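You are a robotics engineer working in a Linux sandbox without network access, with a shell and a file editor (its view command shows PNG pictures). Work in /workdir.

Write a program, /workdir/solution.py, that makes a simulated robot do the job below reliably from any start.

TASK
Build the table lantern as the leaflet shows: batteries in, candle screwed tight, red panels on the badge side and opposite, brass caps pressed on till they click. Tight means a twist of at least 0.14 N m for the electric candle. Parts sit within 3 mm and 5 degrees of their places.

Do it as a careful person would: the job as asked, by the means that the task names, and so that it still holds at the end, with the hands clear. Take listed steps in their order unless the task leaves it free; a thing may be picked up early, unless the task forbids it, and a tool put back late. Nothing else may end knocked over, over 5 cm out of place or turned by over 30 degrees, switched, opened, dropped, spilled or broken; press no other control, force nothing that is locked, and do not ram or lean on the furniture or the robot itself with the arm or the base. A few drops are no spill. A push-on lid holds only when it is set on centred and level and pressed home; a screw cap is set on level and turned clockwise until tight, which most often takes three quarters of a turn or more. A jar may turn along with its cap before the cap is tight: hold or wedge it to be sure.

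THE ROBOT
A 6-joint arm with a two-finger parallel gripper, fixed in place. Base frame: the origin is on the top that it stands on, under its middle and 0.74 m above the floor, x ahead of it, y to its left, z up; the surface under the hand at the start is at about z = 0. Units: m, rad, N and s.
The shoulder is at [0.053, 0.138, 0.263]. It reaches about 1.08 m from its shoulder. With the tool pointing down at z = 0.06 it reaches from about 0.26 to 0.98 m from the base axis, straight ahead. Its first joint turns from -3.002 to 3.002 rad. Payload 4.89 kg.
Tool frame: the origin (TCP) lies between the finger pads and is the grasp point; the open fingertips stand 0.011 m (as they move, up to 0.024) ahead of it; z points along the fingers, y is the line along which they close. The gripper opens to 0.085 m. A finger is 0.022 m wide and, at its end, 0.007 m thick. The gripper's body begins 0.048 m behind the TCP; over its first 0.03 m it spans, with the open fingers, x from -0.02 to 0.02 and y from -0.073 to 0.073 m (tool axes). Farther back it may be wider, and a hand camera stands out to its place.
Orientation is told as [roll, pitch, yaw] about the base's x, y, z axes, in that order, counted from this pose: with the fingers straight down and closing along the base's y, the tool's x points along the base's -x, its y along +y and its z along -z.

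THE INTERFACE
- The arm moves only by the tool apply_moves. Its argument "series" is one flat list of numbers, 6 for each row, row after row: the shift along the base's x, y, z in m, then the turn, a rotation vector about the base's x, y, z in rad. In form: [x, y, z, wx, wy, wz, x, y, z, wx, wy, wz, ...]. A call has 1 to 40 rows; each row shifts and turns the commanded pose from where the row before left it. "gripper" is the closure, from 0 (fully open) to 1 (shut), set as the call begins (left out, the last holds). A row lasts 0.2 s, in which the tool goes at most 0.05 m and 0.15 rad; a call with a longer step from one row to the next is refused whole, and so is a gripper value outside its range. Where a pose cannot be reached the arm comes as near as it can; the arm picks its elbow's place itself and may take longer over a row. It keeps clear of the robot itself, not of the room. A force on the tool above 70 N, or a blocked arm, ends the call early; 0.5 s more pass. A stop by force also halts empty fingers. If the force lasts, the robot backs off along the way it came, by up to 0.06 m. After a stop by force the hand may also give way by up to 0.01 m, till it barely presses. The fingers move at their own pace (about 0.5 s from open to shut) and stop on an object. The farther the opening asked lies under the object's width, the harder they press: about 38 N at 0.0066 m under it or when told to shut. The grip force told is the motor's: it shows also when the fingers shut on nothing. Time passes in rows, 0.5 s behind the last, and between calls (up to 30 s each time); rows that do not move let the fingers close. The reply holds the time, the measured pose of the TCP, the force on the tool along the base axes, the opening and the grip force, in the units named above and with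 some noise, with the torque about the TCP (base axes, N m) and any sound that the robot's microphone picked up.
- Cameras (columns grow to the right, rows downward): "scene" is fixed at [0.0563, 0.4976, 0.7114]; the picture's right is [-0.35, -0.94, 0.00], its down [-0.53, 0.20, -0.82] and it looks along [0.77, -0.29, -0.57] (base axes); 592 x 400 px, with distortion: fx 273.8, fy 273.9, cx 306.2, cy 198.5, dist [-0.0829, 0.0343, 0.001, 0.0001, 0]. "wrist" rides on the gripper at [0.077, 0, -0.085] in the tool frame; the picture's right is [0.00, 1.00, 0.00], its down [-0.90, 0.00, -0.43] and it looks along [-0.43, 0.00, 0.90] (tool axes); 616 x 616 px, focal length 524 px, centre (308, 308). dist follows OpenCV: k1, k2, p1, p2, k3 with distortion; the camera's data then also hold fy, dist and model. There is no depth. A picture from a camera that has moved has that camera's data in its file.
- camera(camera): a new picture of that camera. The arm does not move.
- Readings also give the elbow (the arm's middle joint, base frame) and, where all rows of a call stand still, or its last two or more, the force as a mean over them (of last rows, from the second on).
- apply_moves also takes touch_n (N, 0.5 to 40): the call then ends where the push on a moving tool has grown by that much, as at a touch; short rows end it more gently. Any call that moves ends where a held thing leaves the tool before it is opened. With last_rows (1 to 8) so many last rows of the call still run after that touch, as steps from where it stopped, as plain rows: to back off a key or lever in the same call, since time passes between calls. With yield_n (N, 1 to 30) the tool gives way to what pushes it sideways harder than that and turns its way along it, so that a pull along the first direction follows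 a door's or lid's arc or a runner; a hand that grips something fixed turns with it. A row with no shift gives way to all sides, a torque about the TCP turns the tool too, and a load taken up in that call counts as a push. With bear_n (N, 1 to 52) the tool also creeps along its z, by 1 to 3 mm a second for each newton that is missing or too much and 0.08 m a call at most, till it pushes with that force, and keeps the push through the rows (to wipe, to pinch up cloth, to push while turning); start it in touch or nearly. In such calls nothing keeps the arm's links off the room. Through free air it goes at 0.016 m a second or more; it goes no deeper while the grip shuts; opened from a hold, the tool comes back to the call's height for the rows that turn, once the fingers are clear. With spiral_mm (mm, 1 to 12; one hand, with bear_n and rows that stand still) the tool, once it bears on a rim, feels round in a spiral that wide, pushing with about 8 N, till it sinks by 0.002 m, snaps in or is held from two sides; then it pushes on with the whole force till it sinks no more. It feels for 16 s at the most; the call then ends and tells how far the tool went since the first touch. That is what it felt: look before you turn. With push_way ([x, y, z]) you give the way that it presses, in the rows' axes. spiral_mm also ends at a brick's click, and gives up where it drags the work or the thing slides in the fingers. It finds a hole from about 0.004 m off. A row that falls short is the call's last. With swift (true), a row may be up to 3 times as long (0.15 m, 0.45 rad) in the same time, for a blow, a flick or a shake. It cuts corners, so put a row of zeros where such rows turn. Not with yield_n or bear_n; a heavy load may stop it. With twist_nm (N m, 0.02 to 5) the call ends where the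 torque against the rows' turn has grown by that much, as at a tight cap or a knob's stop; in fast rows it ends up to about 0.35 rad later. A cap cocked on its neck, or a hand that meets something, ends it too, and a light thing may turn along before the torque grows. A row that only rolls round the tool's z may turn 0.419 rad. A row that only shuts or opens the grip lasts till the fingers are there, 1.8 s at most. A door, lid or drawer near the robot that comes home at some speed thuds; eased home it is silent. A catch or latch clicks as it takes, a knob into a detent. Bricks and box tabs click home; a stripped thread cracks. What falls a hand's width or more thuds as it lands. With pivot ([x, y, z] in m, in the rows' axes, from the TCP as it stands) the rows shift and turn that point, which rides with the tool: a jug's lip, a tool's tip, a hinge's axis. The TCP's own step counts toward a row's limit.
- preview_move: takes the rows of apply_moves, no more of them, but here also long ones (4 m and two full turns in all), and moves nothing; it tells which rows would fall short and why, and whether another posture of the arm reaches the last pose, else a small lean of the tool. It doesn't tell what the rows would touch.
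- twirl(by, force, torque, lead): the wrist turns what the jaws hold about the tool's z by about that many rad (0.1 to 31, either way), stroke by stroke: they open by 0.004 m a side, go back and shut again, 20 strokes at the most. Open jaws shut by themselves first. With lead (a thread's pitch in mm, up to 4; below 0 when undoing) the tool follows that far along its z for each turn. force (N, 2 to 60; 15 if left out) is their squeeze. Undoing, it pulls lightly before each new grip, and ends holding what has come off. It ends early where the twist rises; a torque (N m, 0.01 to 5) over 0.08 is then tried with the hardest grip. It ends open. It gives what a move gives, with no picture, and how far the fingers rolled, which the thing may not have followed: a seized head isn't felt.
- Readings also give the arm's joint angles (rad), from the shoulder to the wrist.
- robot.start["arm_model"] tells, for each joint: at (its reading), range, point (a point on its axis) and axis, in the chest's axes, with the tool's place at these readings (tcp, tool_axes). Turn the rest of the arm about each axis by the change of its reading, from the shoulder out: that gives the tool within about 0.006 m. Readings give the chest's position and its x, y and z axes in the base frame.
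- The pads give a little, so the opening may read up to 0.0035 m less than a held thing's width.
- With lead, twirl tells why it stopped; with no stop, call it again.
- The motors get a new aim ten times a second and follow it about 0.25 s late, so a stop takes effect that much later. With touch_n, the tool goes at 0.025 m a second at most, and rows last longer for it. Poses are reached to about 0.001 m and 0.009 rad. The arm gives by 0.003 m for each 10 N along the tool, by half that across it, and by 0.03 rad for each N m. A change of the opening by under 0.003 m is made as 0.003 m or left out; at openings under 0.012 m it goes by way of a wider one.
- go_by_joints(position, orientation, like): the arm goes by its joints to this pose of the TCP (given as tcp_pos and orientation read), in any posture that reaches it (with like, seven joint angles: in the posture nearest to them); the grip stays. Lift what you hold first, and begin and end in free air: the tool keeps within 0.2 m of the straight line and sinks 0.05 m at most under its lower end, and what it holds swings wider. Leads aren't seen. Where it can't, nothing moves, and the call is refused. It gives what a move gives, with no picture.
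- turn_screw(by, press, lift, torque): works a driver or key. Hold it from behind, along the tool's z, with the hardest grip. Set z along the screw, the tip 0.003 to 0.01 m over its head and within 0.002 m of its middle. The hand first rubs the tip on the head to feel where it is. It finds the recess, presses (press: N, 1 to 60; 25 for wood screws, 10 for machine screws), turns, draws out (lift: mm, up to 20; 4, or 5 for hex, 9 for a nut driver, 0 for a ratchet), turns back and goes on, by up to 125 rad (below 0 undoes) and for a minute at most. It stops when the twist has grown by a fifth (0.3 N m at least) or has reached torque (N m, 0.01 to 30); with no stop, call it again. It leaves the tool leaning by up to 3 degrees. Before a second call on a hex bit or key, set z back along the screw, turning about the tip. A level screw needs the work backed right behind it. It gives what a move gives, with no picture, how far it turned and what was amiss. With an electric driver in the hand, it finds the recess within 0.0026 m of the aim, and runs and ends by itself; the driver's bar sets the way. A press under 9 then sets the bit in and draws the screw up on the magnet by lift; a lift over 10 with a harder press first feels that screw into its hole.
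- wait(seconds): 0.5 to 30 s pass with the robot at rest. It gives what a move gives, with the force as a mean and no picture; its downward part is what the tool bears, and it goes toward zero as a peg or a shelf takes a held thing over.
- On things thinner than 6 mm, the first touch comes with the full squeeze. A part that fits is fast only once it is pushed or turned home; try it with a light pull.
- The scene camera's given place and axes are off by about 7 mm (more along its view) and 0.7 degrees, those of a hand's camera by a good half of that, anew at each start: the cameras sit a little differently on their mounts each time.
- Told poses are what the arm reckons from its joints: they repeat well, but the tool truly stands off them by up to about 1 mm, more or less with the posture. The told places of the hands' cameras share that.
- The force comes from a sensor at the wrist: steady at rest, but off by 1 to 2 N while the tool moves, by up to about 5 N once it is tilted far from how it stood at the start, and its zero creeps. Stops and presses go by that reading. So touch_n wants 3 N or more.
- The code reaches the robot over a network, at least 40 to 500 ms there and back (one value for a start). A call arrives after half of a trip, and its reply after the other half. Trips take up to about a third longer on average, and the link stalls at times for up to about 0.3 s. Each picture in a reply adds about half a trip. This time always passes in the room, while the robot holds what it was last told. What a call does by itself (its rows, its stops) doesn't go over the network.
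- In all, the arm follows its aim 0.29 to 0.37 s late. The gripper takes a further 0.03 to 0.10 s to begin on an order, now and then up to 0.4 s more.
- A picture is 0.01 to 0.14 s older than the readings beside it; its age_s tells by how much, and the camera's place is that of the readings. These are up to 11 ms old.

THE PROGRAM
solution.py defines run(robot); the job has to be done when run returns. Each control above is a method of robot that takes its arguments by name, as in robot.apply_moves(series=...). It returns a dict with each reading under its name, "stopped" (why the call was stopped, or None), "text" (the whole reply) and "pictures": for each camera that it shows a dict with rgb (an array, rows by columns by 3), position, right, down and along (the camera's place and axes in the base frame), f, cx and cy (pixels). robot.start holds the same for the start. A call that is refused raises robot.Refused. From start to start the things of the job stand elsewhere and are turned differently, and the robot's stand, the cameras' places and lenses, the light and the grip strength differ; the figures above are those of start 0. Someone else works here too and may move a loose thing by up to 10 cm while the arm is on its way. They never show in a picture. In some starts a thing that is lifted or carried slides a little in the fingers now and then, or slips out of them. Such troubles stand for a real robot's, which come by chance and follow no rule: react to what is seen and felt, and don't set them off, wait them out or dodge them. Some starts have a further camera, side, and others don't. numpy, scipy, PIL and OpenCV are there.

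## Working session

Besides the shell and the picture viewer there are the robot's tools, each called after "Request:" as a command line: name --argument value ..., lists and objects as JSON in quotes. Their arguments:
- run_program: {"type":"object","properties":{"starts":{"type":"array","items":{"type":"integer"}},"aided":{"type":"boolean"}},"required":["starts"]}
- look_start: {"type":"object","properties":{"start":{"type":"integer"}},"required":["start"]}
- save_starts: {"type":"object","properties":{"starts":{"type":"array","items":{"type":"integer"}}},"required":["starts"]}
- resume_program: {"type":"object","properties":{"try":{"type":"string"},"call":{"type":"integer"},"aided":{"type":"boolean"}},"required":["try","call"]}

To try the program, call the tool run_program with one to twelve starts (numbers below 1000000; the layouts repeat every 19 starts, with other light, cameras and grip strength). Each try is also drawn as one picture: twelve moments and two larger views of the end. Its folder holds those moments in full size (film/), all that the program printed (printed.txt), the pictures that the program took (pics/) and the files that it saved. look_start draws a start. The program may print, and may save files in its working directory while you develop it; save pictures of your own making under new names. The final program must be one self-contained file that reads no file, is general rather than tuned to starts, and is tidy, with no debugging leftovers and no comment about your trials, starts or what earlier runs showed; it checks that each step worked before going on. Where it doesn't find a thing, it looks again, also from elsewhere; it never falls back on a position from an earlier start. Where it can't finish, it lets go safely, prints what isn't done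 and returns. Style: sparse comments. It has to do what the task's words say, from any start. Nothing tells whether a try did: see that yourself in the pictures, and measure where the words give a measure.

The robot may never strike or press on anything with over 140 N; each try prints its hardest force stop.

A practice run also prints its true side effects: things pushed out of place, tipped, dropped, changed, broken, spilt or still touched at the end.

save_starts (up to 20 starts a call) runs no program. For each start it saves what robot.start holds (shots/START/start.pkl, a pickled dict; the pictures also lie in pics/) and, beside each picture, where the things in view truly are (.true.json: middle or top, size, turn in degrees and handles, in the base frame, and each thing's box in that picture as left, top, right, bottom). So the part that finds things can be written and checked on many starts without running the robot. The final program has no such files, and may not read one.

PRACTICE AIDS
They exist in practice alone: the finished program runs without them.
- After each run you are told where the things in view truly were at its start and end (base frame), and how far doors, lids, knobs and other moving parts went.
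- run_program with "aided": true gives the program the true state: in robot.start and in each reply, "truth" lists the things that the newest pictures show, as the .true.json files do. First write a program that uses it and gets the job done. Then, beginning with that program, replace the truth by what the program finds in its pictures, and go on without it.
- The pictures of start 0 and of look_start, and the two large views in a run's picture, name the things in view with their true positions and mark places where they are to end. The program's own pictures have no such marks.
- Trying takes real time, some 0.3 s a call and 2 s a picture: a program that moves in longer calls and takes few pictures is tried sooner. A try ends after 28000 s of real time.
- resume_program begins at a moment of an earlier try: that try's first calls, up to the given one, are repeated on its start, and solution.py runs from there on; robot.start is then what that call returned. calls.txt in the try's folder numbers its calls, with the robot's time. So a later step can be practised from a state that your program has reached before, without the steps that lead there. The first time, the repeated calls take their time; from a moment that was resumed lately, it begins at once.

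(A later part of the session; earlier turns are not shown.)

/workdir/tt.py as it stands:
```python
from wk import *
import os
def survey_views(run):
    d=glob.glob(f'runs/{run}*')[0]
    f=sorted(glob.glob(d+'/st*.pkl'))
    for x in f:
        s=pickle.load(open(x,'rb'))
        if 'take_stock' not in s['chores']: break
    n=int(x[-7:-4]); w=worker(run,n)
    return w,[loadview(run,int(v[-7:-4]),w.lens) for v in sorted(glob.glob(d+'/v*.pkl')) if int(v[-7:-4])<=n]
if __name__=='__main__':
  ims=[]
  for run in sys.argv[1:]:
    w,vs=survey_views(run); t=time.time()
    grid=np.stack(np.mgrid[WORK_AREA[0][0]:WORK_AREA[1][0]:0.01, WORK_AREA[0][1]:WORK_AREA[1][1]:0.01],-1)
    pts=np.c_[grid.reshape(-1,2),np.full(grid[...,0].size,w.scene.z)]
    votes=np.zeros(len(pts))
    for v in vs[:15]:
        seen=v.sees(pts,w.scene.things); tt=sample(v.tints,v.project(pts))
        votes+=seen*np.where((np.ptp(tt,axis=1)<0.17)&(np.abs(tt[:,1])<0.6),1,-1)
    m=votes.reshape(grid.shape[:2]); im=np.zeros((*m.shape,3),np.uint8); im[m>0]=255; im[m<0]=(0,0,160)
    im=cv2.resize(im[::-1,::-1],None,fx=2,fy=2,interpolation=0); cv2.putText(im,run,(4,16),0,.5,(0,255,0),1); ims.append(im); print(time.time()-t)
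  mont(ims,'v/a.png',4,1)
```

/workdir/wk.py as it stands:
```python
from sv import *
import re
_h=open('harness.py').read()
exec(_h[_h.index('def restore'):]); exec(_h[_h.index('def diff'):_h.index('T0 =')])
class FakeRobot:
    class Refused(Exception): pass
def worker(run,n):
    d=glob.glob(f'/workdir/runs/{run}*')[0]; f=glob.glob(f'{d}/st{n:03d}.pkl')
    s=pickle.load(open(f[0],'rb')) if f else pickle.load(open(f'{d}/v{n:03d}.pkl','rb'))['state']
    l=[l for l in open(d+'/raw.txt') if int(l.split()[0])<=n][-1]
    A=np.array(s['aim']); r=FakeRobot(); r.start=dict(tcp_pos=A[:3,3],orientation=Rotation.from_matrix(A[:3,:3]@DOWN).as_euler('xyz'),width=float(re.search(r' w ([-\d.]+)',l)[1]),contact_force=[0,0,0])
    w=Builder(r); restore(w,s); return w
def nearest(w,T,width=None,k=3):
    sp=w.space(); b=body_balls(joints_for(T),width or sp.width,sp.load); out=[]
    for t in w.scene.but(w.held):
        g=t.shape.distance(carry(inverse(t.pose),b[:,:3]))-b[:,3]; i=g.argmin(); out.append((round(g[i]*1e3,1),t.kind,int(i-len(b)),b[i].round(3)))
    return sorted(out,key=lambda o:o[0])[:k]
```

```bash
cd /workdir && cat src/e_arm.py; cat full.py; cat e2.py; cat build.py; cat harness.py 2>/dev/null | head -120
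```

```text
# ---------------------------------------------------------------- the arm

SHOULDER, MAST = np.array([0.06, 0.0, 0.263]), np.array([-0.082, -0.204])
UPPER_ARM, FOREARM, WRIST, SIDESTEP, HAND = 0.425, 0.392, 0.1, 0.134, 0.242
JOINT_LOW = np.array([-2.4, -1.0, 0.22, -1.0, 0.45, -2.98])
JOINT_HIGH = np.array([2.0, 1.8, 2.72, 4.6, 2.6, 2.98])
LEEWAY, OPEN = 0.2, 0.085
NO_LOAD = np.zeros((0, 3))


class Trouble(Exception):
    """A step did not go as planned."""


class Blocked(Trouble):
    """The arm cannot get to where it should."""


def joints_for(T, leeway=0.0):
    """The joint angles for a tool pose with the elbow up, or None."""
    z = T[:3, 2]
    hub = T[:3, 3] - HAND * z - SHOULDER
    swing = heading(hub) - np.arcsin(min(SIDESTEP / np.hypot(hub[0], hub[1]), 1))
    ahead, left = np.array([np.cos(swing), np.sin(swing), 0]), np.array([-np.sin(swing), np.cos(swing), 0])
    pitch = np.arctan2(-z @ ahead, -z[2])
    link = np.cos(pitch) * ahead - np.sin(pitch) * EZ
    out, up = (hub - WRIST * link) @ ahead, (hub - WRIST * link)[2]
    cosine = (out ** 2 + up ** 2 - UPPER_ARM ** 2 - FOREARM ** 2) / (2 * UPPER_ARM * FOREARM)
    if abs(cosine) > 1:
        return None
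    elbow = np.arccos(cosine)
    lift = np.arctan2(out, up) - np.arctan2(FOREARM * np.sin(elbow), UPPER_ARM + FOREARM * cosine)
    roll = np.arctan2(link @ T[:3, 1], -link @ T[:3, 0])
    q = np.array([swing, lift, elbow, lift + elbow - pitch, np.arccos(np.clip(z @ left, -1, 1)), roll])
    return q if np.all((JOINT_LOW - leeway < q) & (q < JOINT_HIGH + leeway)) else None


def skeleton(q):
    """The arm's left direction, its elbow, wrist and hub, and the tool pose."""
    ahead, left = np.array([np.cos(q[0]), np.sin(q[0]), 0]), np.array([-np.sin(q[0]), np.cos(q[0]), 0])
    pitch = q[1] + q[2] - q[3]
    elbow = SHOULDER + UPPER_ARM * (np.sin(q[1]) * ahead + np.cos(q[1]) * EZ)
    wrist = elbow + FOREARM * (np.sin(q[1] + q[2]) * ahead + np.cos(q[1] + q[2]) * EZ)
    hub = wrist + SIDESTEP * left + WRIST * (np.cos(pitch) * ahead - np.sin(pitch) * EZ)
    axes = rot(EZ * q[0]) @ rot(EY * pitch) @ rot(EX * (PI / 2 - q[4])) @ DOWN @ rot(EZ * q[5])
    return left, elbow, wrist, hub, pose(hub + HAND * axes[:, 2], axes)


def tool_at(q):
    return skeleton(q)[-1]


def beads(a, b, radius, count):
    return np.c_[a + np.linspace(0, 1, count)[:, None] * (b - a), np.full(count, radius)]


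def packed(low, high):
    """Balls that fill a box given in mm."""
    low, high = np.minimum(low, high) * MM, np.maximum(low, high) * MM
    r = min(high - low) / 2
    grid = [np.linspace(a + r, b - r, 1 + int(np.ceil((b - a - 2 * r) / (1.4 * r) - 0.01))) for a, b in zip(low, high)]
    return np.array([(*p, r) for p in itertools.product(*grid)] + [(*p, 0) for p in itertools.product(*zip(low, high))])


@functools.cache
def hand_balls(width):
    """The hand at an opening given in mm, as balls in the tool's frame."""
    tip, half = fingertip(width * MM) / MM, width / 2
    boxes = [((-20, -65 - width / 10, -85), (20, 65 + width / 10, -58)), ((-20, -40, -70), (20, 40, -48)),
             ((-58, -18, -128), (-35, 18, -92)), ((40, -16, -135), (101, 16, -88))]
    for s in (-1, 1):
        boxes += [((-11, s * half, tip - 38), (11, s * (half + 7), tip)),
                  ((-12, s * (half + 3), tip - 45), (12, s * (half + 13), tip - 12)),
                  ((-17, s * (half + 2), tip - 60), (17, s * (half + 31), tip - 42)),
                  ((-19, s * half, -70), (19, s * (53 + 0.24 * width), tip - 58))]
    return np.concatenate([packed(*box) for box in boxes] + [beads(-0.11 * EZ, -0.15 * EZ, 0.042, 3)])


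def body_balls(q, width, load):
    """The arm, the hand and the points that it carries, or None where the robot would meet itself."""
    left, elbow, wrist, hub, T = skeleton(q)
    side, z = wrist + SIDESTEP * left, T[:3, 2]
    hand = np.concatenate([hand_balls(round(width / MM)), np.c_[load, np.zeros(len(load))]])
    hand = np.c_[carry(T, hand[:, :3]), hand[:, 3]]
    limbs = np.concatenate([beads(SHOULDER - 0.12 * EZ, SHOULDER, 0.08, 3),
                            beads(SHOULDER + 0.14 * left, elbow + 0.14 * left, 0.07, 13),
                            beads(elbow + 0.15 * left, elbow + 0.01 * left, 0.068, 5),
                            beads(elbow + 0.007 * left, wrist + 0.007 * left, 0.046, 17)])
    if np.min(cdist(hand[:, :3], limbs[:, :3]) - hand[:, 3:] - limbs[:, 3]) < 0.011:
        return None
    if np.min(np.linalg.norm(limbs[:, :2] - MAST, axis=1) - limbs[:, 3]) < 0.062:
        return None
    return np.concatenate([hand, limbs, [(*wrist, 0.061), (*(SHOULDER + 0.14 * left), 0.076)],
                           beads(wrist - 0.02 * left, side, 0.047, 5),
                           beads(side + 0.2 * (side - hub), hub, 0.045, 4), beads(hub - 0.02 * z, hub + 0.07 * z, 0.045, 3)])


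def shoulder_gap(thing, swing=-1.3):
    """How near the shoulder comes to a thing as the arm swings from the left to this angle."""
    swings = np.linspace(1.0, swing, 60)
    path = SHOULDER + 0.14 * np.c_[-np.sin(swings), np.cos(swings), 0 * swings]
    return thing.shape.distance(carry(inverse(thing.pose), path)).min() - 0.076


def joint_line(a, b):
    """Tool poses, a row apart, that take the joints straight from a to b."""
    steps = max(1, int(np.ceil(np.abs(b - a).max() / 0.14)))
    while True:
        poses = [tool_at(a + (b - a) * t) for t in np.linspace(0, 1, steps + 1)]
        most = np.max([np.divide(apart(*pair), (0.046, 0.14)) for pair in zip(poses, poses[1:])])
        if most <= 1:
            return poses[1:]
        steps = int(steps * most) + 1


def straight(A, B, stride=0.04):
    return between(A, B, max(1, int(np.ceil(np.max(np.divide(apart(A, B), (stride, min(0.14, 8 * stride))))))))


class Space:
    """Tells where the arm may go among some things, with a given opening and load."""

    def __init__(self, things, floor, width=OPEN, load=NO_LOAD, slack=0.0):
        self.things = [(t.shape, inverse(t.pose), t.centre) for t in things]
        self.floor, self.width, self.load, self.slack = floor, width, load, slack

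    def gaps(self, postures):
        """The clearance at each posture, or -1 all through if any cannot be taken."""
        balls = []
        for q in postures:
            balls.append(None if q is None else body_balls(q, self.width, self.load))
            if balls[-1] is None:
                return np.full(len(postures), -1.0)
        centres, radii = np.array(balls)[..., :3], np.array(balls)[..., 3]
        heights = centres[..., 2] - radii - self.floor
        gaps = np.minimum(np.minimum(5 * heights, heights + 0.005), 0.04)
        for shape, back, middle in self.things:
            close = np.sum((centres - middle) ** 2, axis=-1) < (radii + shape.radius + 0.05) ** 2
            if close.any():
                gaps[close] = np.minimum(gaps[close], shape.distance(carry(back, centres[close])) - radii[close])
        return gaps.min(1) + self.slack

    def gap(self, *poses):
        """The least clearance on straight lines through these tool poses."""
        way = list(poses[:1]) + [T for pair in zip(poses, poses[1:]) for T in straight(*pair, 0.015)]
        postures = [joints_for(T) for T in way]
        least = self.gaps(postures).min()
        return -1.0 if least > -1 and np.abs(np.diff(postures, axis=0)).max(initial=0) > 0.5 else least

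    def open_between(self, a, b, room, first=1.0, last=1.0):
        """Whether the joints can go straight with this much room, or less near a tight end."""
        length = np.abs(b - a) @ (0.8, 0.8, 0.55, 0.35, 0.35, 0.1)
        t = np.linspace(0, 1, int(length / 0.02) + 4)
        first, last = (0.6 * min(gap, 3 * gap - 0.001) for gap in (first, last))
        need = np.minimum(np.minimum(first + 8 * room * length * t, last + 8 * room * length * (1 - t)), room)
        return all(np.all(self.gaps(a + (b - a) * t[k::4, None]) > need[k::4]) for k in (2, 0, 1, 3))

    def route(self, A, B):
        """Postures that lead from one tool pose to the other, straight or up and over, or None."""
        a, b = joints_for(A, LEEWAY), joints_for(B, LEEWAY / 3)
        if a is None or b is None:
            return None
        first, last = self.gaps([a, b])
        for room in (0.025, 0.012, 0.005):
            if self.open_between(a, b, room, first, last):
                return [a, b]
            leaving, coming = [], []
            for height, righted in itertools.product(self.floor + np.arange(0.16, 0.56, 0.065), (False, True)):
                for T, q, gap, found, others in ((A, a, first, leaving, coming), (B, b, last, coming, leaving)):
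                    via = raised(T, height, righted)
                    if via is None or any(np.abs(via - v).max() < 0.03 for v in found):
                        continue
                    if self.open_between(q, via, room, gap):
                        found.append(via)
                        for other in others[:-3:-1]:
                            if self.open_between(via, other, room):
                                return [a, via, other, b] if found is leaving else [a, other, via, b]
        return None

    def way_out(self, T):
        """Postures that wind from a hemmed-in pose up into open air, found by a random tree, or None."""
        chance, ways = np.random.default_rng(0), [(T, [joints_for(T, LEEWAY)])]
        for _ in range(1500 if joints_for(T, LEEWAY) is not None else 0):
            A, way = ways[min(int(chance.exponential(0.2 * len(ways))), len(ways) - 1)]
            gap = self.gaps(way[-1:])[0]
            if A[2, 3] > self.floor + 0.36 and gap > 0.025:
                return way
            B = pose(A[:3, 3] + 0.01 * (EZ - A[:3, 2]) + chance.normal(0, 0.015, 3), rot(chance.normal(0, 0.08, 3)) @ A[:3, :3])
            q = joints_for(B)
            if q is not None and self.open_between(way[-1], q, 0.006, gap):
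                direct = len(way) > 1 and self.open_between(way[-2], q, 0.006, self.gaps(way[-2:-1])[0])
                ways.append((B, (way[:-1] if direct else way) + [q]))
                ways.sort(key=lambda w: -w[0][2, 3])
        return None

    def winding_route(self, A, B):
        out, home = self.way_out(A), self.way_out(B)
        across = out and home and self.route(tool_at(out[-1]), tool_at(home[-1]))
        return across and out[:-1] + across + home[-2::-1]


def raised(T, height, righted):
    """A posture with the tool over this pose, drawn in or out as far as the reach needs."""
    axes = T[:3, :3]
    if righted:
        axes = rot(unit(np.cross(axes[:, 2], -EZ)) * np.arccos(np.clip(-axes[2, 2], -1, 1))) @ axes
    for scale in (1, 0.97, 0.94, 0.9, 0.85, 0.78, 0.7, 1.15, 1.4):
        q = joints_for(pose((*T[:2, 3] * scale, max(height, T[2, 3])), axes))
        if q is not None:
            return q
    return None


class Arm:
    def __init__(self, robot):
        self.robot, self.reading = robot, robot.start
        self.aim, self.doubt = self.tool, np.full(6, 0.3)
        self.clicked = self.leant = False

    @property
    def tool(self):
        return pose(self.reading["tcp_pos"], Rotation.from_euler("xyz", self.reading["orientation"]).as_matrix() @ DOWN)

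    @property
    def width(self):
        return float(np.clip(self.reading["width"], 0, OPEN))

    @property
    def force(self):
        return np.array(self.reading["contact_force"])

    @property
    def twist(self):
        return self.reading["torque"][2]

    def heed_reply(self):
        """Notes what the last reply tells. Returns why the move counts as cut short, if it does."""
        text = self.reading["text"]
        self.clicked |= "snap" in text or "click" in text
        if "leant on" in text and not self.leant:
            self.leant = True
            return "the arm touched something"
        return "a pose is out of reach" if "out of reach" in text else self.reading["stopped"]

    def follow(self, poses, **options):
        """Sends one row for each pose. Returns why the robot stopped, if it did."""
        for first in range(0, len(poses), 40):
            way = [self.aim] + poses[first:first + 40]
            rows = [(*(B[:3, 3] - A[:3, 3]), *rotvec(B[:3, :3] @ A[:3, :3].T)) for A, B in zip(way, way[1:])]
            self.reading = self.robot.apply_moves(series=[float(v) for row in rows for v in row], **options)
            self.aim, stopped, tool = way[-1], self.heed_reply(), self.tool
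            if stopped and "row's line" in stopped:
                passed = [T for pair in zip(way, way[1:]) for T in [pair[0]] + straight(*pair, 0.0002)]
                self.aim = min(passed, key=lambda T: np.hypot(*np.multiply(apart(T, tool), (1, 0.05))))
                self.doubt += 50 * unit(np.multiply(rows[-1], (1, 1, 1, 0.05, 0.05, 0.05))) ** 2
            elif stopped or "bear_n" in options or "yield_n" in options:
                self.lose_track()
            if stopped:
                return stopped
        return None

    def through(self, *stations, **options):
        """Goes straight from station to station, each a pose and the stride to reach it with."""
        poses = [self.aim]
        for T, stride in stations:
            poses += straight(poses[-1], T, stride)
        return self.follow(poses[1:], **options)

    def line(self, T, stride=0.04, **options):
        return self.through((T, stride), **options)

    def shift(self, by, stride=0.04, **options):
        return self.line(shifted(self.aim, by), stride, **options)

    def fly(self, poses, **options):
        """A move through free air, at whose end the reckoned aim is checked against the reading."""
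        stopped = self.follow(poses + poses[-1:], **options)
        if stopped:
            raise Trouble(stopped)
        tool, gain = self.tool, self.doubt / (self.doubt + 1)
        self.aim = pose(self.aim[:3, 3] + gain[:3] * (tool - self.aim)[:3, 3],
                        rot(gain[3:] * rotvec(tool[:3, :3] @ self.aim[:3, :3].T)) @ self.aim[:3, :3])
        self.doubt = gain
        if apart(tool, self.aim)[0] > 0.003:
            self.lose_track()

    def lose_track(self):
        self.aim, self.doubt = self.tool, np.full(6, 50.0)

    def grip(self, width):
        self.follow([self.aim] * 2, gripper=float(np.clip(1 - width / OPEN, 0, 1)))
def run(robot):
    w = Builder(Counted(robot))
    if STATE: restore(w, STATE)
    att = w.attempt; n = [0]
    def attempt(a, *k):
        r = att(a, *k); n[0] += w.unsettled and a == w.step
        if n[0] > 6: raise SystemError('dev stop')
        return r
    w.attempt = attempt
    try:
        w.build(); w.finish()
    except SystemError: pass
    except Exception:
        log(traceback.format_exc()); raise
    log('END', w.arm.reading['time_s'], time.process_time())
def run(robot):
    w = Builder(Counted(robot)); arm = w.arm
    rng = np.random.default_rng(int(abs(robot.start['tcp_pos'][0]) * 1e4)); build = rng.random() < 0.6
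    try:
        w.take_stock(); w.chores.pop(0); save(w)
        for kind in ['post'] * 4 + ['panel'] * 3 + ['strip'] * 3 + ['frame']:
            try:
                parts = [t for t in w.scene.all(kind) if not t.seat]; p = parts[rng.integers(len(parts))]
                w.take(p, w.planner(p).move(p.pose, *w.goals(p)))
                if kind == 'post' and (build or len(parts) == 4):
                    w.insert(w.seats_for(p)); continue
                goals, rise = w.goals(p)
                goal = w.planner(p).putting(goals, rise, inverse(w.hold), w.held_width, 0.002)[2]
                route = w.space().route(arm.aim, w.over(goal, rise))
                poses = [P for a, b in zip(route, route[1:]) for P in joint_line(a, b)]
                n = rng.integers(1, len(poses))
                arm.follow(poses[:n]); p.pose = arm.tool @ w.hold
                arm.follow(poses[n:n + 1], gripper=0.4); w.held = None; arm.lose_track(); w.forget(p); arm.grip(0)
                spot, views = w.last_seen.pop(kind), []
                around = spot + 0.06 * np.array([(a, b, 0.2) for a, b in CORNERS + ((0, 0),)])
                for _ in range(3): views.append(w.look(around, 0.3 + 1.2 * SHAPES[kind].radius, views))
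                log('DROP', kind, [v.call for v in views], spot); save(w)
            except Exception as e:
                log('ERR', repr(e)); w.attempt(w.check_grip)
    except Exception:
        log(traceback.format_exc())
"""build.py [final | script.py [run_dir call]]"""
import glob,sys,pickle,re
s=''.join(open(f).read() for f in sorted(glob.glob('/workdir/src/[a-y]_*.py')))
a=sys.argv[1:]
if not a or a[0]=='final':
    s=''.join(l for l in s.splitlines(True) if not l.rstrip().endswith('# DEV'))
else:
    s+='\n\n'+open('/workdir/harness.py').read()
    if len(a)>1:
        d=glob.glob(f'/workdir/runs/{a[1]}*')[0]; n=int(a[2])
        f=glob.glob(f'{d}/st{n:03d}.pkl'); st=pickle.load(open(f[0],'rb')) if f else pickle.load(open(f'{d}/v{n:03d}.pkl','rb'))['state']
        s+=f'\nSTATE={st!r}\nCALLS[0]={n}\n'
    else: s+='\nSTATE=None\n'
    s+=open(a[0]).read()
open('/workdir/solution.py','w').write(s)
# ---- development harness
import pickle, time, base64, zlib, traceback
np.set_printoptions(suppress=True, linewidth=200, precision=2)
CALLS = [0]
VERBOSE = [False]
def desc(T): return f'({T[0,3]*1e3:.1f},{T[1,3]*1e3:.1f},{T[2,3]*1e3:.1f}) yaw {np.degrees(heading(T[:3,0] if abs(T[2,2])>.7 else T[:3,2])):.1f} tilt {np.degrees(np.arccos(np.clip(T[2,2],-1,1))):.1f}'
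def diff(T): return 'd(%.1f,%.1f,%.1f)mm r(%.0f,%.0f,%.0f)' % (*T[:3,3]*1e3, *rotvec(T[:3,:3])*1e3)
T0 = time.time()
def log(*a): print(f'[{CALLS[0]} {time.time()-T0:.0f}s]', *[f'{x:.3g}' if isinstance(x, float) else x for x in a], file=LOG, flush=True)
LOG = open('log.txt', 'w')
RAW = open('raw.txt', 'w')
class Counted:
    def __init__(s, robot): s._r = robot; s.start = robot.start; s.Refused = robot.Refused; s.truth = None
    def __getattr__(s, name):
        def call(**k):
            r = getattr(s._r, name)(**k); CALLS[0] += 1
            s.truth = r.get('truth', s.truth)
            if 'tcp_pos' in r:
                ser = np.array(k.get('series', [0]*6)).reshape(-1, 6)
                print(CALLS[0], name[:5], len(ser), ser.sum(0)*1e3, {a: b for a, b in k.items() if a != 'series'}, 't', r['time_s'], np.array(r['tcp_pos'])*1e3, r['orientation'], 'F', r['contact_force'], 'M', r['torque'], 'w', r['width'], r['grasp_force'], r['stopped'], '|', ' '.join(l for l in r['text'].split('\n') if not l.startswith(('time_s', 'tcp_pos', 'orientation', 'contact_force', 'torque', 'width', 'grasp_force', 'joint angles', 'elbow', 'chest'))), file=RAW, flush=True)
            return r
        return call
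_snap = Worker.snap
def snap(self):
    v = _snap(self); v.call = CALLS[0]
    pickle.dump(dict(jpg=cv2.imencode('.jpg', v.rgb, [1, 98, cv2.IMWRITE_JPEG_SAMPLING_FACTOR, cv2.IMWRITE_JPEG_SAMPLING_FACTOR_444])[1], told=v.told, tool=v.tool, width=self.arm.width, f=v.focal, mid=v.middle, state=state(self), truth=self.arm.robot.truth), open('v%03d.pkl' % CALLS[0], 'wb'))
    tr = self.arm.robot.truth
    if tr and self.held:
        tr = tr['things'] if isinstance(tr, dict) else tr
        c = [t for t in tr if self.held.kind in t['name'] and 'rack' not in t['name'] and 'holder' not in t['name'] and 'centre' in t]
        if c:
            t = min(c, key=lambda t: np.linalg.norm(self.held.centre - t['centre'])); d = (t['centre'] - self.held.centre) * 1e3
            log('  true' if np.linalg.norm(d) < 2.2 else '  TRUE', d.round(1), 'tilt', t['tilt'])
    return v
Worker.snap = snap
def state(w):
    th = w.scene.things
    L = lambda v: v.tolist() if isinstance(v, (np.ndarray, np.generic)) else SEATS.index(v) if isinstance(v, Seat) else v
    return dict(err=w.lens.error.tolist(), cast=w.lens.cast.tolist(), z=float(w.scene.z), outline=L(w.scene.table.outline), aim=w.arm.aim.tolist(), held=th.index(w.held) if w.held in th else None, hold=None if w.hold is None else w.hold.tolist(),
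        things=[{k: L(v) for k, v in t.__dict__.items() if k != 'shape'} for t in th], extra={k: L(v) for k, v in w.__dict__.items() if isinstance(v, (bool, int, float, str, np.ndarray)) and k != 'hold'},
        chores=[c.__name__ for c in w.chores], due={k: L(v) for k, v in w.leaflet_due.items()}, last_seen={k: L(v) for k, v in w.last_seen.items()})
def save(w):
    pickle.dump(state(w), open('st%03d.pkl' % CALLS[0], 'wb'))
def restore(w, s):
    w.lens.error, w.lens.cast, w.scene.table.z, w.arm.aim = np.array(s['err']), np.array(s['cast'], np.float32), s['z'], np.array(s['aim'])
    w.scene.things = []; A = lambda d: {k: np.array(v) if isinstance(v, list) else v for k, v in d.items()}
    for d in s['things']:
        t = Thing(d['kind'], None); t.__dict__.update(A(d)); w.scene.things.append(t)
        if t.seat is not None: t.seat = SEATS[t.seat]
    w.base = (w.scene.all('base') or [None])[0]; w.held = None if s['held'] is None else w.scene.things[s['held']]; w.hold = None if s['hold'] is None else np.array(s['hold'])
    if s.get('outline'): w.scene.table.outline = np.array(s['outline'], np.float32)
    elif w.scene.all('post rack'):
        P = w.scene.all('post rack')[0].pose; P = level(*P[:3, 3], wrap(heading(P[:3, 1]), PI))
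        w.scene.table.outline = carry(P, [(-.27, -.75, 0), (.31, -.75, 0), (.31, .33, 0), (-.27, .33, 0)])[:, :2].astype(np.float32)
    w.__dict__.update(A(s.get('extra', {}))); w.chores = [getattr(w, c) for c in s['chores']]; w.last_seen = A(s['last_seen']); w.leaflet_due = A(s.get('due', {}))
```

```bash
cd /workdir && grep -n "^def \|^class \|^[A-Z_]* *=\|    def " src/a_geom.py src/c_vision.py && sed -n '/^def fit/,/^def [a-z]/p' src/c_vision.py | head -90; cat t46.py; cat ed.py
```

```text
src/a_geom.py:14:PI = np.pi
src/a_geom.py:15:MM = 1e-3
src/a_geom.py:17:DOWN = np.diag([-1.0, 1.0, -1.0])
src/a_geom.py:22:def rot(vector):
src/a_geom.py:26:def rotvec(matrix):
src/a_geom.py:30:def pose(position=(0, 0, 0), axes=None):
src/a_geom.py:38:def turned(axis, angle):
src/a_geom.py:42:def level(x, y, z, yaw=0.0):
src/a_geom.py:46:def shifted(T, by):
src/a_geom.py:50:def inverse(T):
src/a_geom.py:54:def carry(T, points):
src/a_geom.py:58:def unit(v):
src/a_geom.py:62:def heading(v):
src/a_geom.py:66:def wrap(angle, period=2 * PI):
src/a_geom.py:70:def apart(A, B):
src/a_geom.py:76:def near(A, B, distance, angle):
src/a_geom.py:80:def between(A, B, steps):
src/a_geom.py:88:class Shape:
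src/a_geom.py:91:    def __init__(self, spacing=4.0, berth=0.0, least=2):
src/a_geom.py:99:    def _add(self, points, tangents, face, other):
src/a_geom.py:103:    def _marks(self, length, least):
src/a_geom.py:107:    def line(self, a, b, face, other=None):
src/a_geom.py:113:    def patch(self, centre, u, v):
src/a_geom.py:121:    def circle(self, centre, radius, face=1, rim=False):
src/a_geom.py:128:    def solid(self, low, high):
src/a_geom.py:132:    def block(self, low, high, foot=True):
src/a_geom.py:143:    def lathe(self, profile):
src/a_geom.py:151:    def drum(self, z0, z1, radius):
src/a_geom.py:155:    def outline(self, eye):
src/a_geom.py:170:    def hides(self, eye, points, grow):
src/a_geom.py:189:    def distance(self, points):
src/a_geom.py:199:    def bounds(self):
src/a_geom.py:205:    def radius(self):
src/a_geom.py:209:    def cloud(self):
src/c_vision.py:5:CHANCE = 0.3
src/c_vision.py:9:class Lens:
src/c_vision.py:12:    def __init__(self):
src/c_vision.py:17:def told_pose(picture):
src/c_vision.py:22:def gradients(image):
src/c_vision.py:26:def edge_field(image, blur, floor):
src/c_vision.py:33:def sample(image, pixels):
src/c_vision.py:40:class View:
src/c_vision.py:41:    def __init__(self, picture, lens, tool, width, load=()):
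src/c_vision.py:50:    def pose(self):
src/c_vision.py:54:    def smooth(self):
src/c_vision.py:58:    def slopes(self):
src/c_vision.py:62:    def field(self):
src/c_vision.py:66:    def logs(self):
src/c_vision.py:70:    def tints(self):
src/c_vision.py:74:    def project(self, points):
src/c_vision.py:78:    def hit(self, pixel, z):
src/c_vision.py:83:    def sees(self, points, things=()):
src/c_vision.py:92:    def without_load(self):
src/c_vision.py:98:def covered(eye, points, things):
src/c_vision.py:110:def visible_edges(shape, T, view, things):
src/c_vision.py:123:def likeness(shape, T, views, things, shifts):
src/c_vision.py:135:def likeliest(shape, poses, views, things, span=0.0, step=0.002, axes=(EX, EY)):
src/c_vision.py:143:def tint_at(points, views, things):
src/c_vision.py:148:def nearby_edges(view, pixels, normals, reach):
src/c_vision.py:162:class Fit:
src/c_vision.py:165:    def __init__(self, place, score, count):
src/c_vision.py:170:def fit(shape, T, views, spread, things=(), pivot=None, reach=0.004, lens=None):
src/c_vision.py:218:class Plan:
src/c_vision.py:222:    def __init__(self, views, low, high):
src/c_vision.py:227:    def layer(self, z):
src/c_vision.py:245:    def matches(self, shape, rest, turn, count):
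def fit(shape, T, views, spread, things=(), pivot=None, reach=0.004, lens=None):
    """Moves the shape until its edges lie on the pictures' edges.

    spread is the expected error along and about the axes of the pivot pose.
    With a lens, the camera's mounting error is solved for as well.
    """
    if pivot is None:
        pivot = pose(carry(T, np.mean(shape.bounds, axis=0)))
    spread = np.r_[spread, [0.005] * 3 + [0.01] * 3] if lens else np.array(spread, float)
    moved = np.zeros(len(spread))
    for share in (1, 0.6, 0.35, 0.2, 0, 0):
        rows, offsets, weights, scales = [], [], [], []
        for view in views:
            points, pixels, normals = visible_edges(shape, T, view, things)
            if not len(points):
                continue
            C = view.pose
            local = carry(inverse(C), points)
            pull = np.c_[normals, -np.sum(normals * local[:, :2], axis=1) / local[:, 2]] * view.focal / local[:, 2:]
            pull = pull @ C[:3, :3].T
            frames = [(pivot, 1), (C, -1)] if lens else [(pivot, 1)]
            rows.append(np.hstack([s * np.c_[pull @ F[:3, :3], np.cross(points - F[:3, 3], pull) @ F[:3, :3]]
                                   for F, s in frames]) * spread)
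            span = int(np.clip(share * reach * view.focal / np.median(local[:, 2]), 2, 30))
            for found, store in zip(nearby_edges(view, pixels, normals, span), (offsets, weights)):
                store.append(np.pad(found, ((0, 0), (0, 61 - found.shape[1]))))
            scales.append(np.full(len(points), span))
        if sum(map(len, rows)) < 8:
            return Fit(T, 0.0, 0)
        J, offsets, weights, scales = map(np.concatenate, (rows, offsets, weights, scales))
        best = np.argsort(-weights, axis=1)[:, :5]
        offsets, weights = (np.take_along_axis(a, best, 1) for a in (offsets, weights))
        step, index = np.zeros(len(spread)), np.arange(len(J))
        for narrowing in (0.7, 0.6, 0.5, 0.4, 0.35, 0.35):
            width = scales * narrowing
            belief = weights * np.exp(-0.5 * ((offsets - (J @ step)[:, None]) / width[:, None]) ** 2)
            chosen = belief.argmax(1)
            w = belief[index, chosen] / (1 + width)
            step = np.linalg.solve((J.T * w) @ J + np.eye(len(step)), (J.T * w) @ offsets[index, chosen] - moved)
        moved += step
        step = step * spread
        after = pivot @ pose(step[:3], rot(step[3:6]))
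        T, pivot = after @ inverse(pivot) @ T, after
        if lens:
            lens.error = lens.error @ pose(step[6:9], rot(step[9:]))
    return Fit(T, float(np.mean(np.max(weights * np.exp(-0.5 * (offsets / 1.1) ** 2), axis=1))), len(J))


class Plan:
    """The edges of several views, laid onto level planes."""
    CELL = 0.002

    def __init__(self, views, low, high):
        self.views, self.low = views, np.array(low)
        self.size = [fft.next_fast_len(int(n), True) for n in (np.array(high) - low)[::-1] / self.CELL]
        self.layers = {}

    def layer(self, z):
        key = round(z / MM)
        if key not in self.layers:
            total, count = 0, 0.5
            for view in self.views:
                C = inverse(view.pose)
                K = np.array([[view.focal, 0, view.middle[0]], [0, view.focal, view.middle[1]], [0, 0, 1]])
                H = K @ np.c_[C[:3, :2] * self.CELL, carry(C, (*self.low, z))]
                flat = cv2.warpPerspective(view.smooth, H, self.size[::-1], borderMode=cv2.BORDER_REPLICATE,
                                           flags=cv2.INTER_LINEAR | cv2.WARP_INVERSE_MAP)
                y, x = np.mgrid[2:self.size[0]:4, 2:self.size[1]:4]
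                spots = np.c_[self.low + np.c_[x.ravel(), y.ravel()] * self.CELL, np.full(x.size, z)]
                seen = cv2.erode(view.sees(spots).reshape(x.shape).astype(np.float32), None)
                seen = cv2.resize(seen, self.size[::-1])[..., None]
                total, count = total + seen * edge_field(flat, 0.9, 0.06), count + seen
            self.layers[key] = fft.rfft2(total / count, axes=(0, 1))
        return self.layers[key]

    def matches(self, shape, rest, turn, count):
        """The likeliest places of a shape that rests in this way, turned by up to that much."""
        eye = carry(inverse(rest), 9 * EZ)
        points, tangents, facing = shape.outline(eye)
        facing &= ~shape.hides(eye, points, -0.0003)
        points, tangents = carry(rest, points), tangents @ rest[:3, :3].T
        keep = facing & (np.abs(tangents[:, 2]) < 0.1)
        points, angles = points[keep], np.arctan2(tangents[keep, 1], tangents[keep, 0]) + PI / 2
        heights = np.round(points[:, 2], 3)
        levels = [z for z in np.unique(heights) if np.mean(heights == z) > 0.12]
        best, best_yaw = np.full(self.size, -9.0), np.zeros(self.size)
        for yaw in np.arange(0, turn, max(0.005 / shape.radius, 0.035)):
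            cells = np.round(points @ rot(EZ * yaw).T / self.CELL).astype(int)
            votes = np.c_[np.cos(2 * (angles + yaw)), np.sin(2 * (angles + yaw))]
            spectrum = 0
from t45 import *
def items():
  seen=[]
  for k,(run,kind,ns) in enumerate(cases):
    for j,T in enumerate(pickle.load(open(f'v/drop{k}.pkl','rb'))):
        x=Thing(kind,T); x.astray=True
        if any(r==run and np.linalg.norm(x.centre-c)<.01 for r,c in seen): continue
        seen.append((run,x.centre))
        if sys.argv[1:] and kind not in sys.argv and str(k) not in sys.argv: continue
        w=worker(run,ns[-1]); w.scene.things=[t for t in w.scene.things if t.seat or t.kind not in ('battery','candle')]+[x]
        yield k,run,w,x
def att(x): return round(float(np.degrees(np.arccos(abs(x.pose[2,1]))) if x.kind in('panel','strip') else np.degrees(np.arccos(x.pose[2,2]))))
if __name__=='__main__':
  for k,run,w,x in items():
    w.scene.things=w.scene.but(*w.scene.all('leaflet')) if not w.planner(x).can_take(w.planner(x).rough) else w.scene.things
    t=time.time(); out=[len(w.scene.all('leaflet')),k,run[-3:],x.kind,(x.centre*1e3).round().astype(int),att(x)]
    for step in range(4):
        pl=w.planner(x)
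        if pl.move(x.pose,*w.goals(x)): out.append('SEAT'); break
        n=sum(bool(pl.taking_here(g)) for g in pl.grips+pl.rough)
        place,m=pl.detour(*w.goals(x))
        if not m: out.append(f'NONE({n})'); break
        out.append(f'n{n} c{m.cost:.1f} w{m.grip.width*1e3:.0f} sk{m.grip.skew} -> up{place[2,2]:.0f}'); x.pose=place
    print(*out,f'{time.time()-t:.0f}s',flush=True)
def edit(f,*pairs):
    f='/workdir/'+f; s=open(f).read()
    for a,b in pairs:
        assert s.count(a)==1,(f,a,s.count(a))
        s=s.replace(a,b)
    open(f,'w').write(s)
def swap(f,start,end,new):
    f='/workdir/'+f; s=open(f).read(); a=s.index(start); b=s.index(end,a+1) if end else len(s)
    open(f,'w').write(s[:a]+new+s[b:])
```

```bash
cd /workdir && cat t45.py | head -60; cat dry.py; ls runs | tail -30
```

```text
from tt import *
cases=[('030_start66','post',[201,203,205]),('030_start73','strip',[309,311,313]),('032','panel',[231,233])]
for d in sorted(glob.glob('runs/033*')):
    for l in open(d+'/log.txt'):
        m=re.search(r'DROP (\w+) (\[.*?\])',l)
        if m: cases.append((d[5:],m[1],eval(m[2])))
def case(run,kind,ns):
    w=worker(run,ns[-1]); vs=[loadview(run,n,w.lens) for n in ns]
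    tr={tuple(t['centre']):t for v in vs for t in v.truth if kind in t['name'] and 'rack' not in t['name']}
    tr=[t for c,t in tr.items() if all(np.linalg.norm(o.centre-c)>.015 for o in w.scene.all(kind))]
    return w,vs,tr
if __name__=='__main__':
  for k,(run,kind,ns) in enumerate(cases):
    if sys.argv[1:] and kind not in sys.argv and str(k) not in sys.argv: continue
    w,vs,tr=case(run,kind,ns); t=time.time(); fs=w.scene.find_astray(kind,vs)
    th=[]
    for f in fs:
        x=Thing(kind,f.pose); x.astray=True
        if f.score>.5 and all(np.linalg.norm(x.centre-o.centre)>.05 for o in th): th.append(x); x.f=f
    print(k,run[-3:],kind,f'{time.time()-t:.0f}s',len(tr),*['| m%.2f s%.2f n%d e%.0f'%(f.match,f.score,f.count,min([np.linalg.norm(Thing(kind,f.pose).centre-t['centre']) for t in tr],default=9)*1e3) for f in fs[:1]+[x.f for x in th]],flush=True)
    pickle.dump([x.pose for x in th],open(f'v/drop{k}.pkl','wb'))
"""dry.py [-v] run... : plan the whole job offline from a run's first full state"""
from wk import *
import wk,dev,traceback,warnings; warnings.simplefilter("ignore")
LOGS=[]
import os
def _log(*a):
    LOGS.append(a)
    if os.environ.get("V") and a[0][0]!=" ": print(round(time.process_time()),*a,file=sys.stderr,flush=True)
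dev.log=_log
dev.diff=diff; dev.save=lambda w:0
class Fake:
    class Refused(Exception): pass
    def __init__(s,T): s.T=T; s.w=.085; s.start=s.read(); s.next=0; s.q=[]
    def read(s,stopped=None):
        return dict(tcp_pos=s.T[:3,3].copy(),orientation=Rotation.from_matrix(s.T[:3,:3]@DOWN).as_euler('xyz'),width=s.w,contact_force=[0,0,0],torque=[0,0,0],stopped=stopped,text='',grasp_force=0)
    def apply_moves(s,series,gripper=None,**k):
        for r in np.reshape(series,(-1,6)): s.T=pose(s.T[:3,3]+r[:3],rot(r[3:])@s.T[:3,:3]); q=joints_for(s.T); s.q+=[q]*(q is not None)
        if gripper is not None: s.w=max((1-gripper)*OPEN,s.next); s.next=0
        return s.read()
class Dry(Builder):
    def snap(s):
        if s.held: s.held.pose=s.arm.tool@s.hold
        class V:
            def without_load(s): return s
        return V()
    def restock(s,k): raise SystemExit('restock '+k)
    def see_leaflet(s,*a): pass
    def confirm(s,*a): pass
    def see_hold(s,*a): pass
    def see_lantern(s,v): return s.base.pose
    def find_lantern(s): s.base_moved=False
    def close_on(s,tool,width): s.arm.robot.next=width; return super().close_on(tool,width)
    def lower(s,goal,*st): s.arm.line(s.over(goal,max(st[-1][0],0)))
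    def push(s,t,*a): return True
    def screw(s,c):
        s.close_on,keep=(lambda *a:1/0),s.close_on
        try: super().screw(c)
        except ZeroDivisionError: pass
        finally: s.close_on=keep
    def press(s,part):
        th=s.arm.through; s.arm.through=lambda *st,**k: th((shifted(st[-1][0],.008*EZ),.04))
        try: super().press(part)
        finally: s.arm.through=th
def first_state(run):
    for f in sorted(glob.glob(f'runs/{run}*/st*.pkl')):
        s=pickle.load(open(f,'rb'))
        if 'take_stock' not in s['chores']: return s
def dry(s,change=None):
    LOGS.clear(); w=Dry(Fake(np.array(s['aim']))); restore(w,s); t=time.time(); w.arm.robot.w=0
    if change: change(w)
    for L in w.scene.all('leaflet'):
        if shoulder_gap(L)<.011: w.nudge(L)
    import io,contextlib; o=io.StringIO()
    with contextlib.redirect_stdout(o):
        try: w.build(); w.finish()
        except SystemExit as e: print(e)
        except Exception as e: print(' '.join(traceback.format_exc().split(chr(10))[-5:])[-300:])
    q=np.array(w.arm.robot.q); c=collections.Counter(a[0] for a in LOGS)
    return f"{time.time()-t:.0f}s down {c['DOWN']} slide {[a[1] for a in LOGS if a[0]=='SLIDE']} q {q.min(0)[:2].round(1)} {dict(collections.Counter(o.getvalue().strip().split(chr(10))))}"
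if __name__=='__main__':
    for r in sys.argv[1:]:
        if r=='-v': continue
        print(r,dry(first_state(r)),flush=True)
        if '-v' in sys.argv:
            for a in LOGS:
                if a[0][0]!=' ': print(*a)
025_start45
025_start46
026_start47
026_start48
026_start49
026_start50
026_start51
026_start52
026_start53
026_start54
026_start55
026_start56
026_start57
027_start22
028_start38
029_start38
030_start63
030_start66
030_start68
030_start73
030_start74
030_start76
031_start76
032_start74
033_start101
033_start103
033_start106
033_start108
033_start111
033_start76
```

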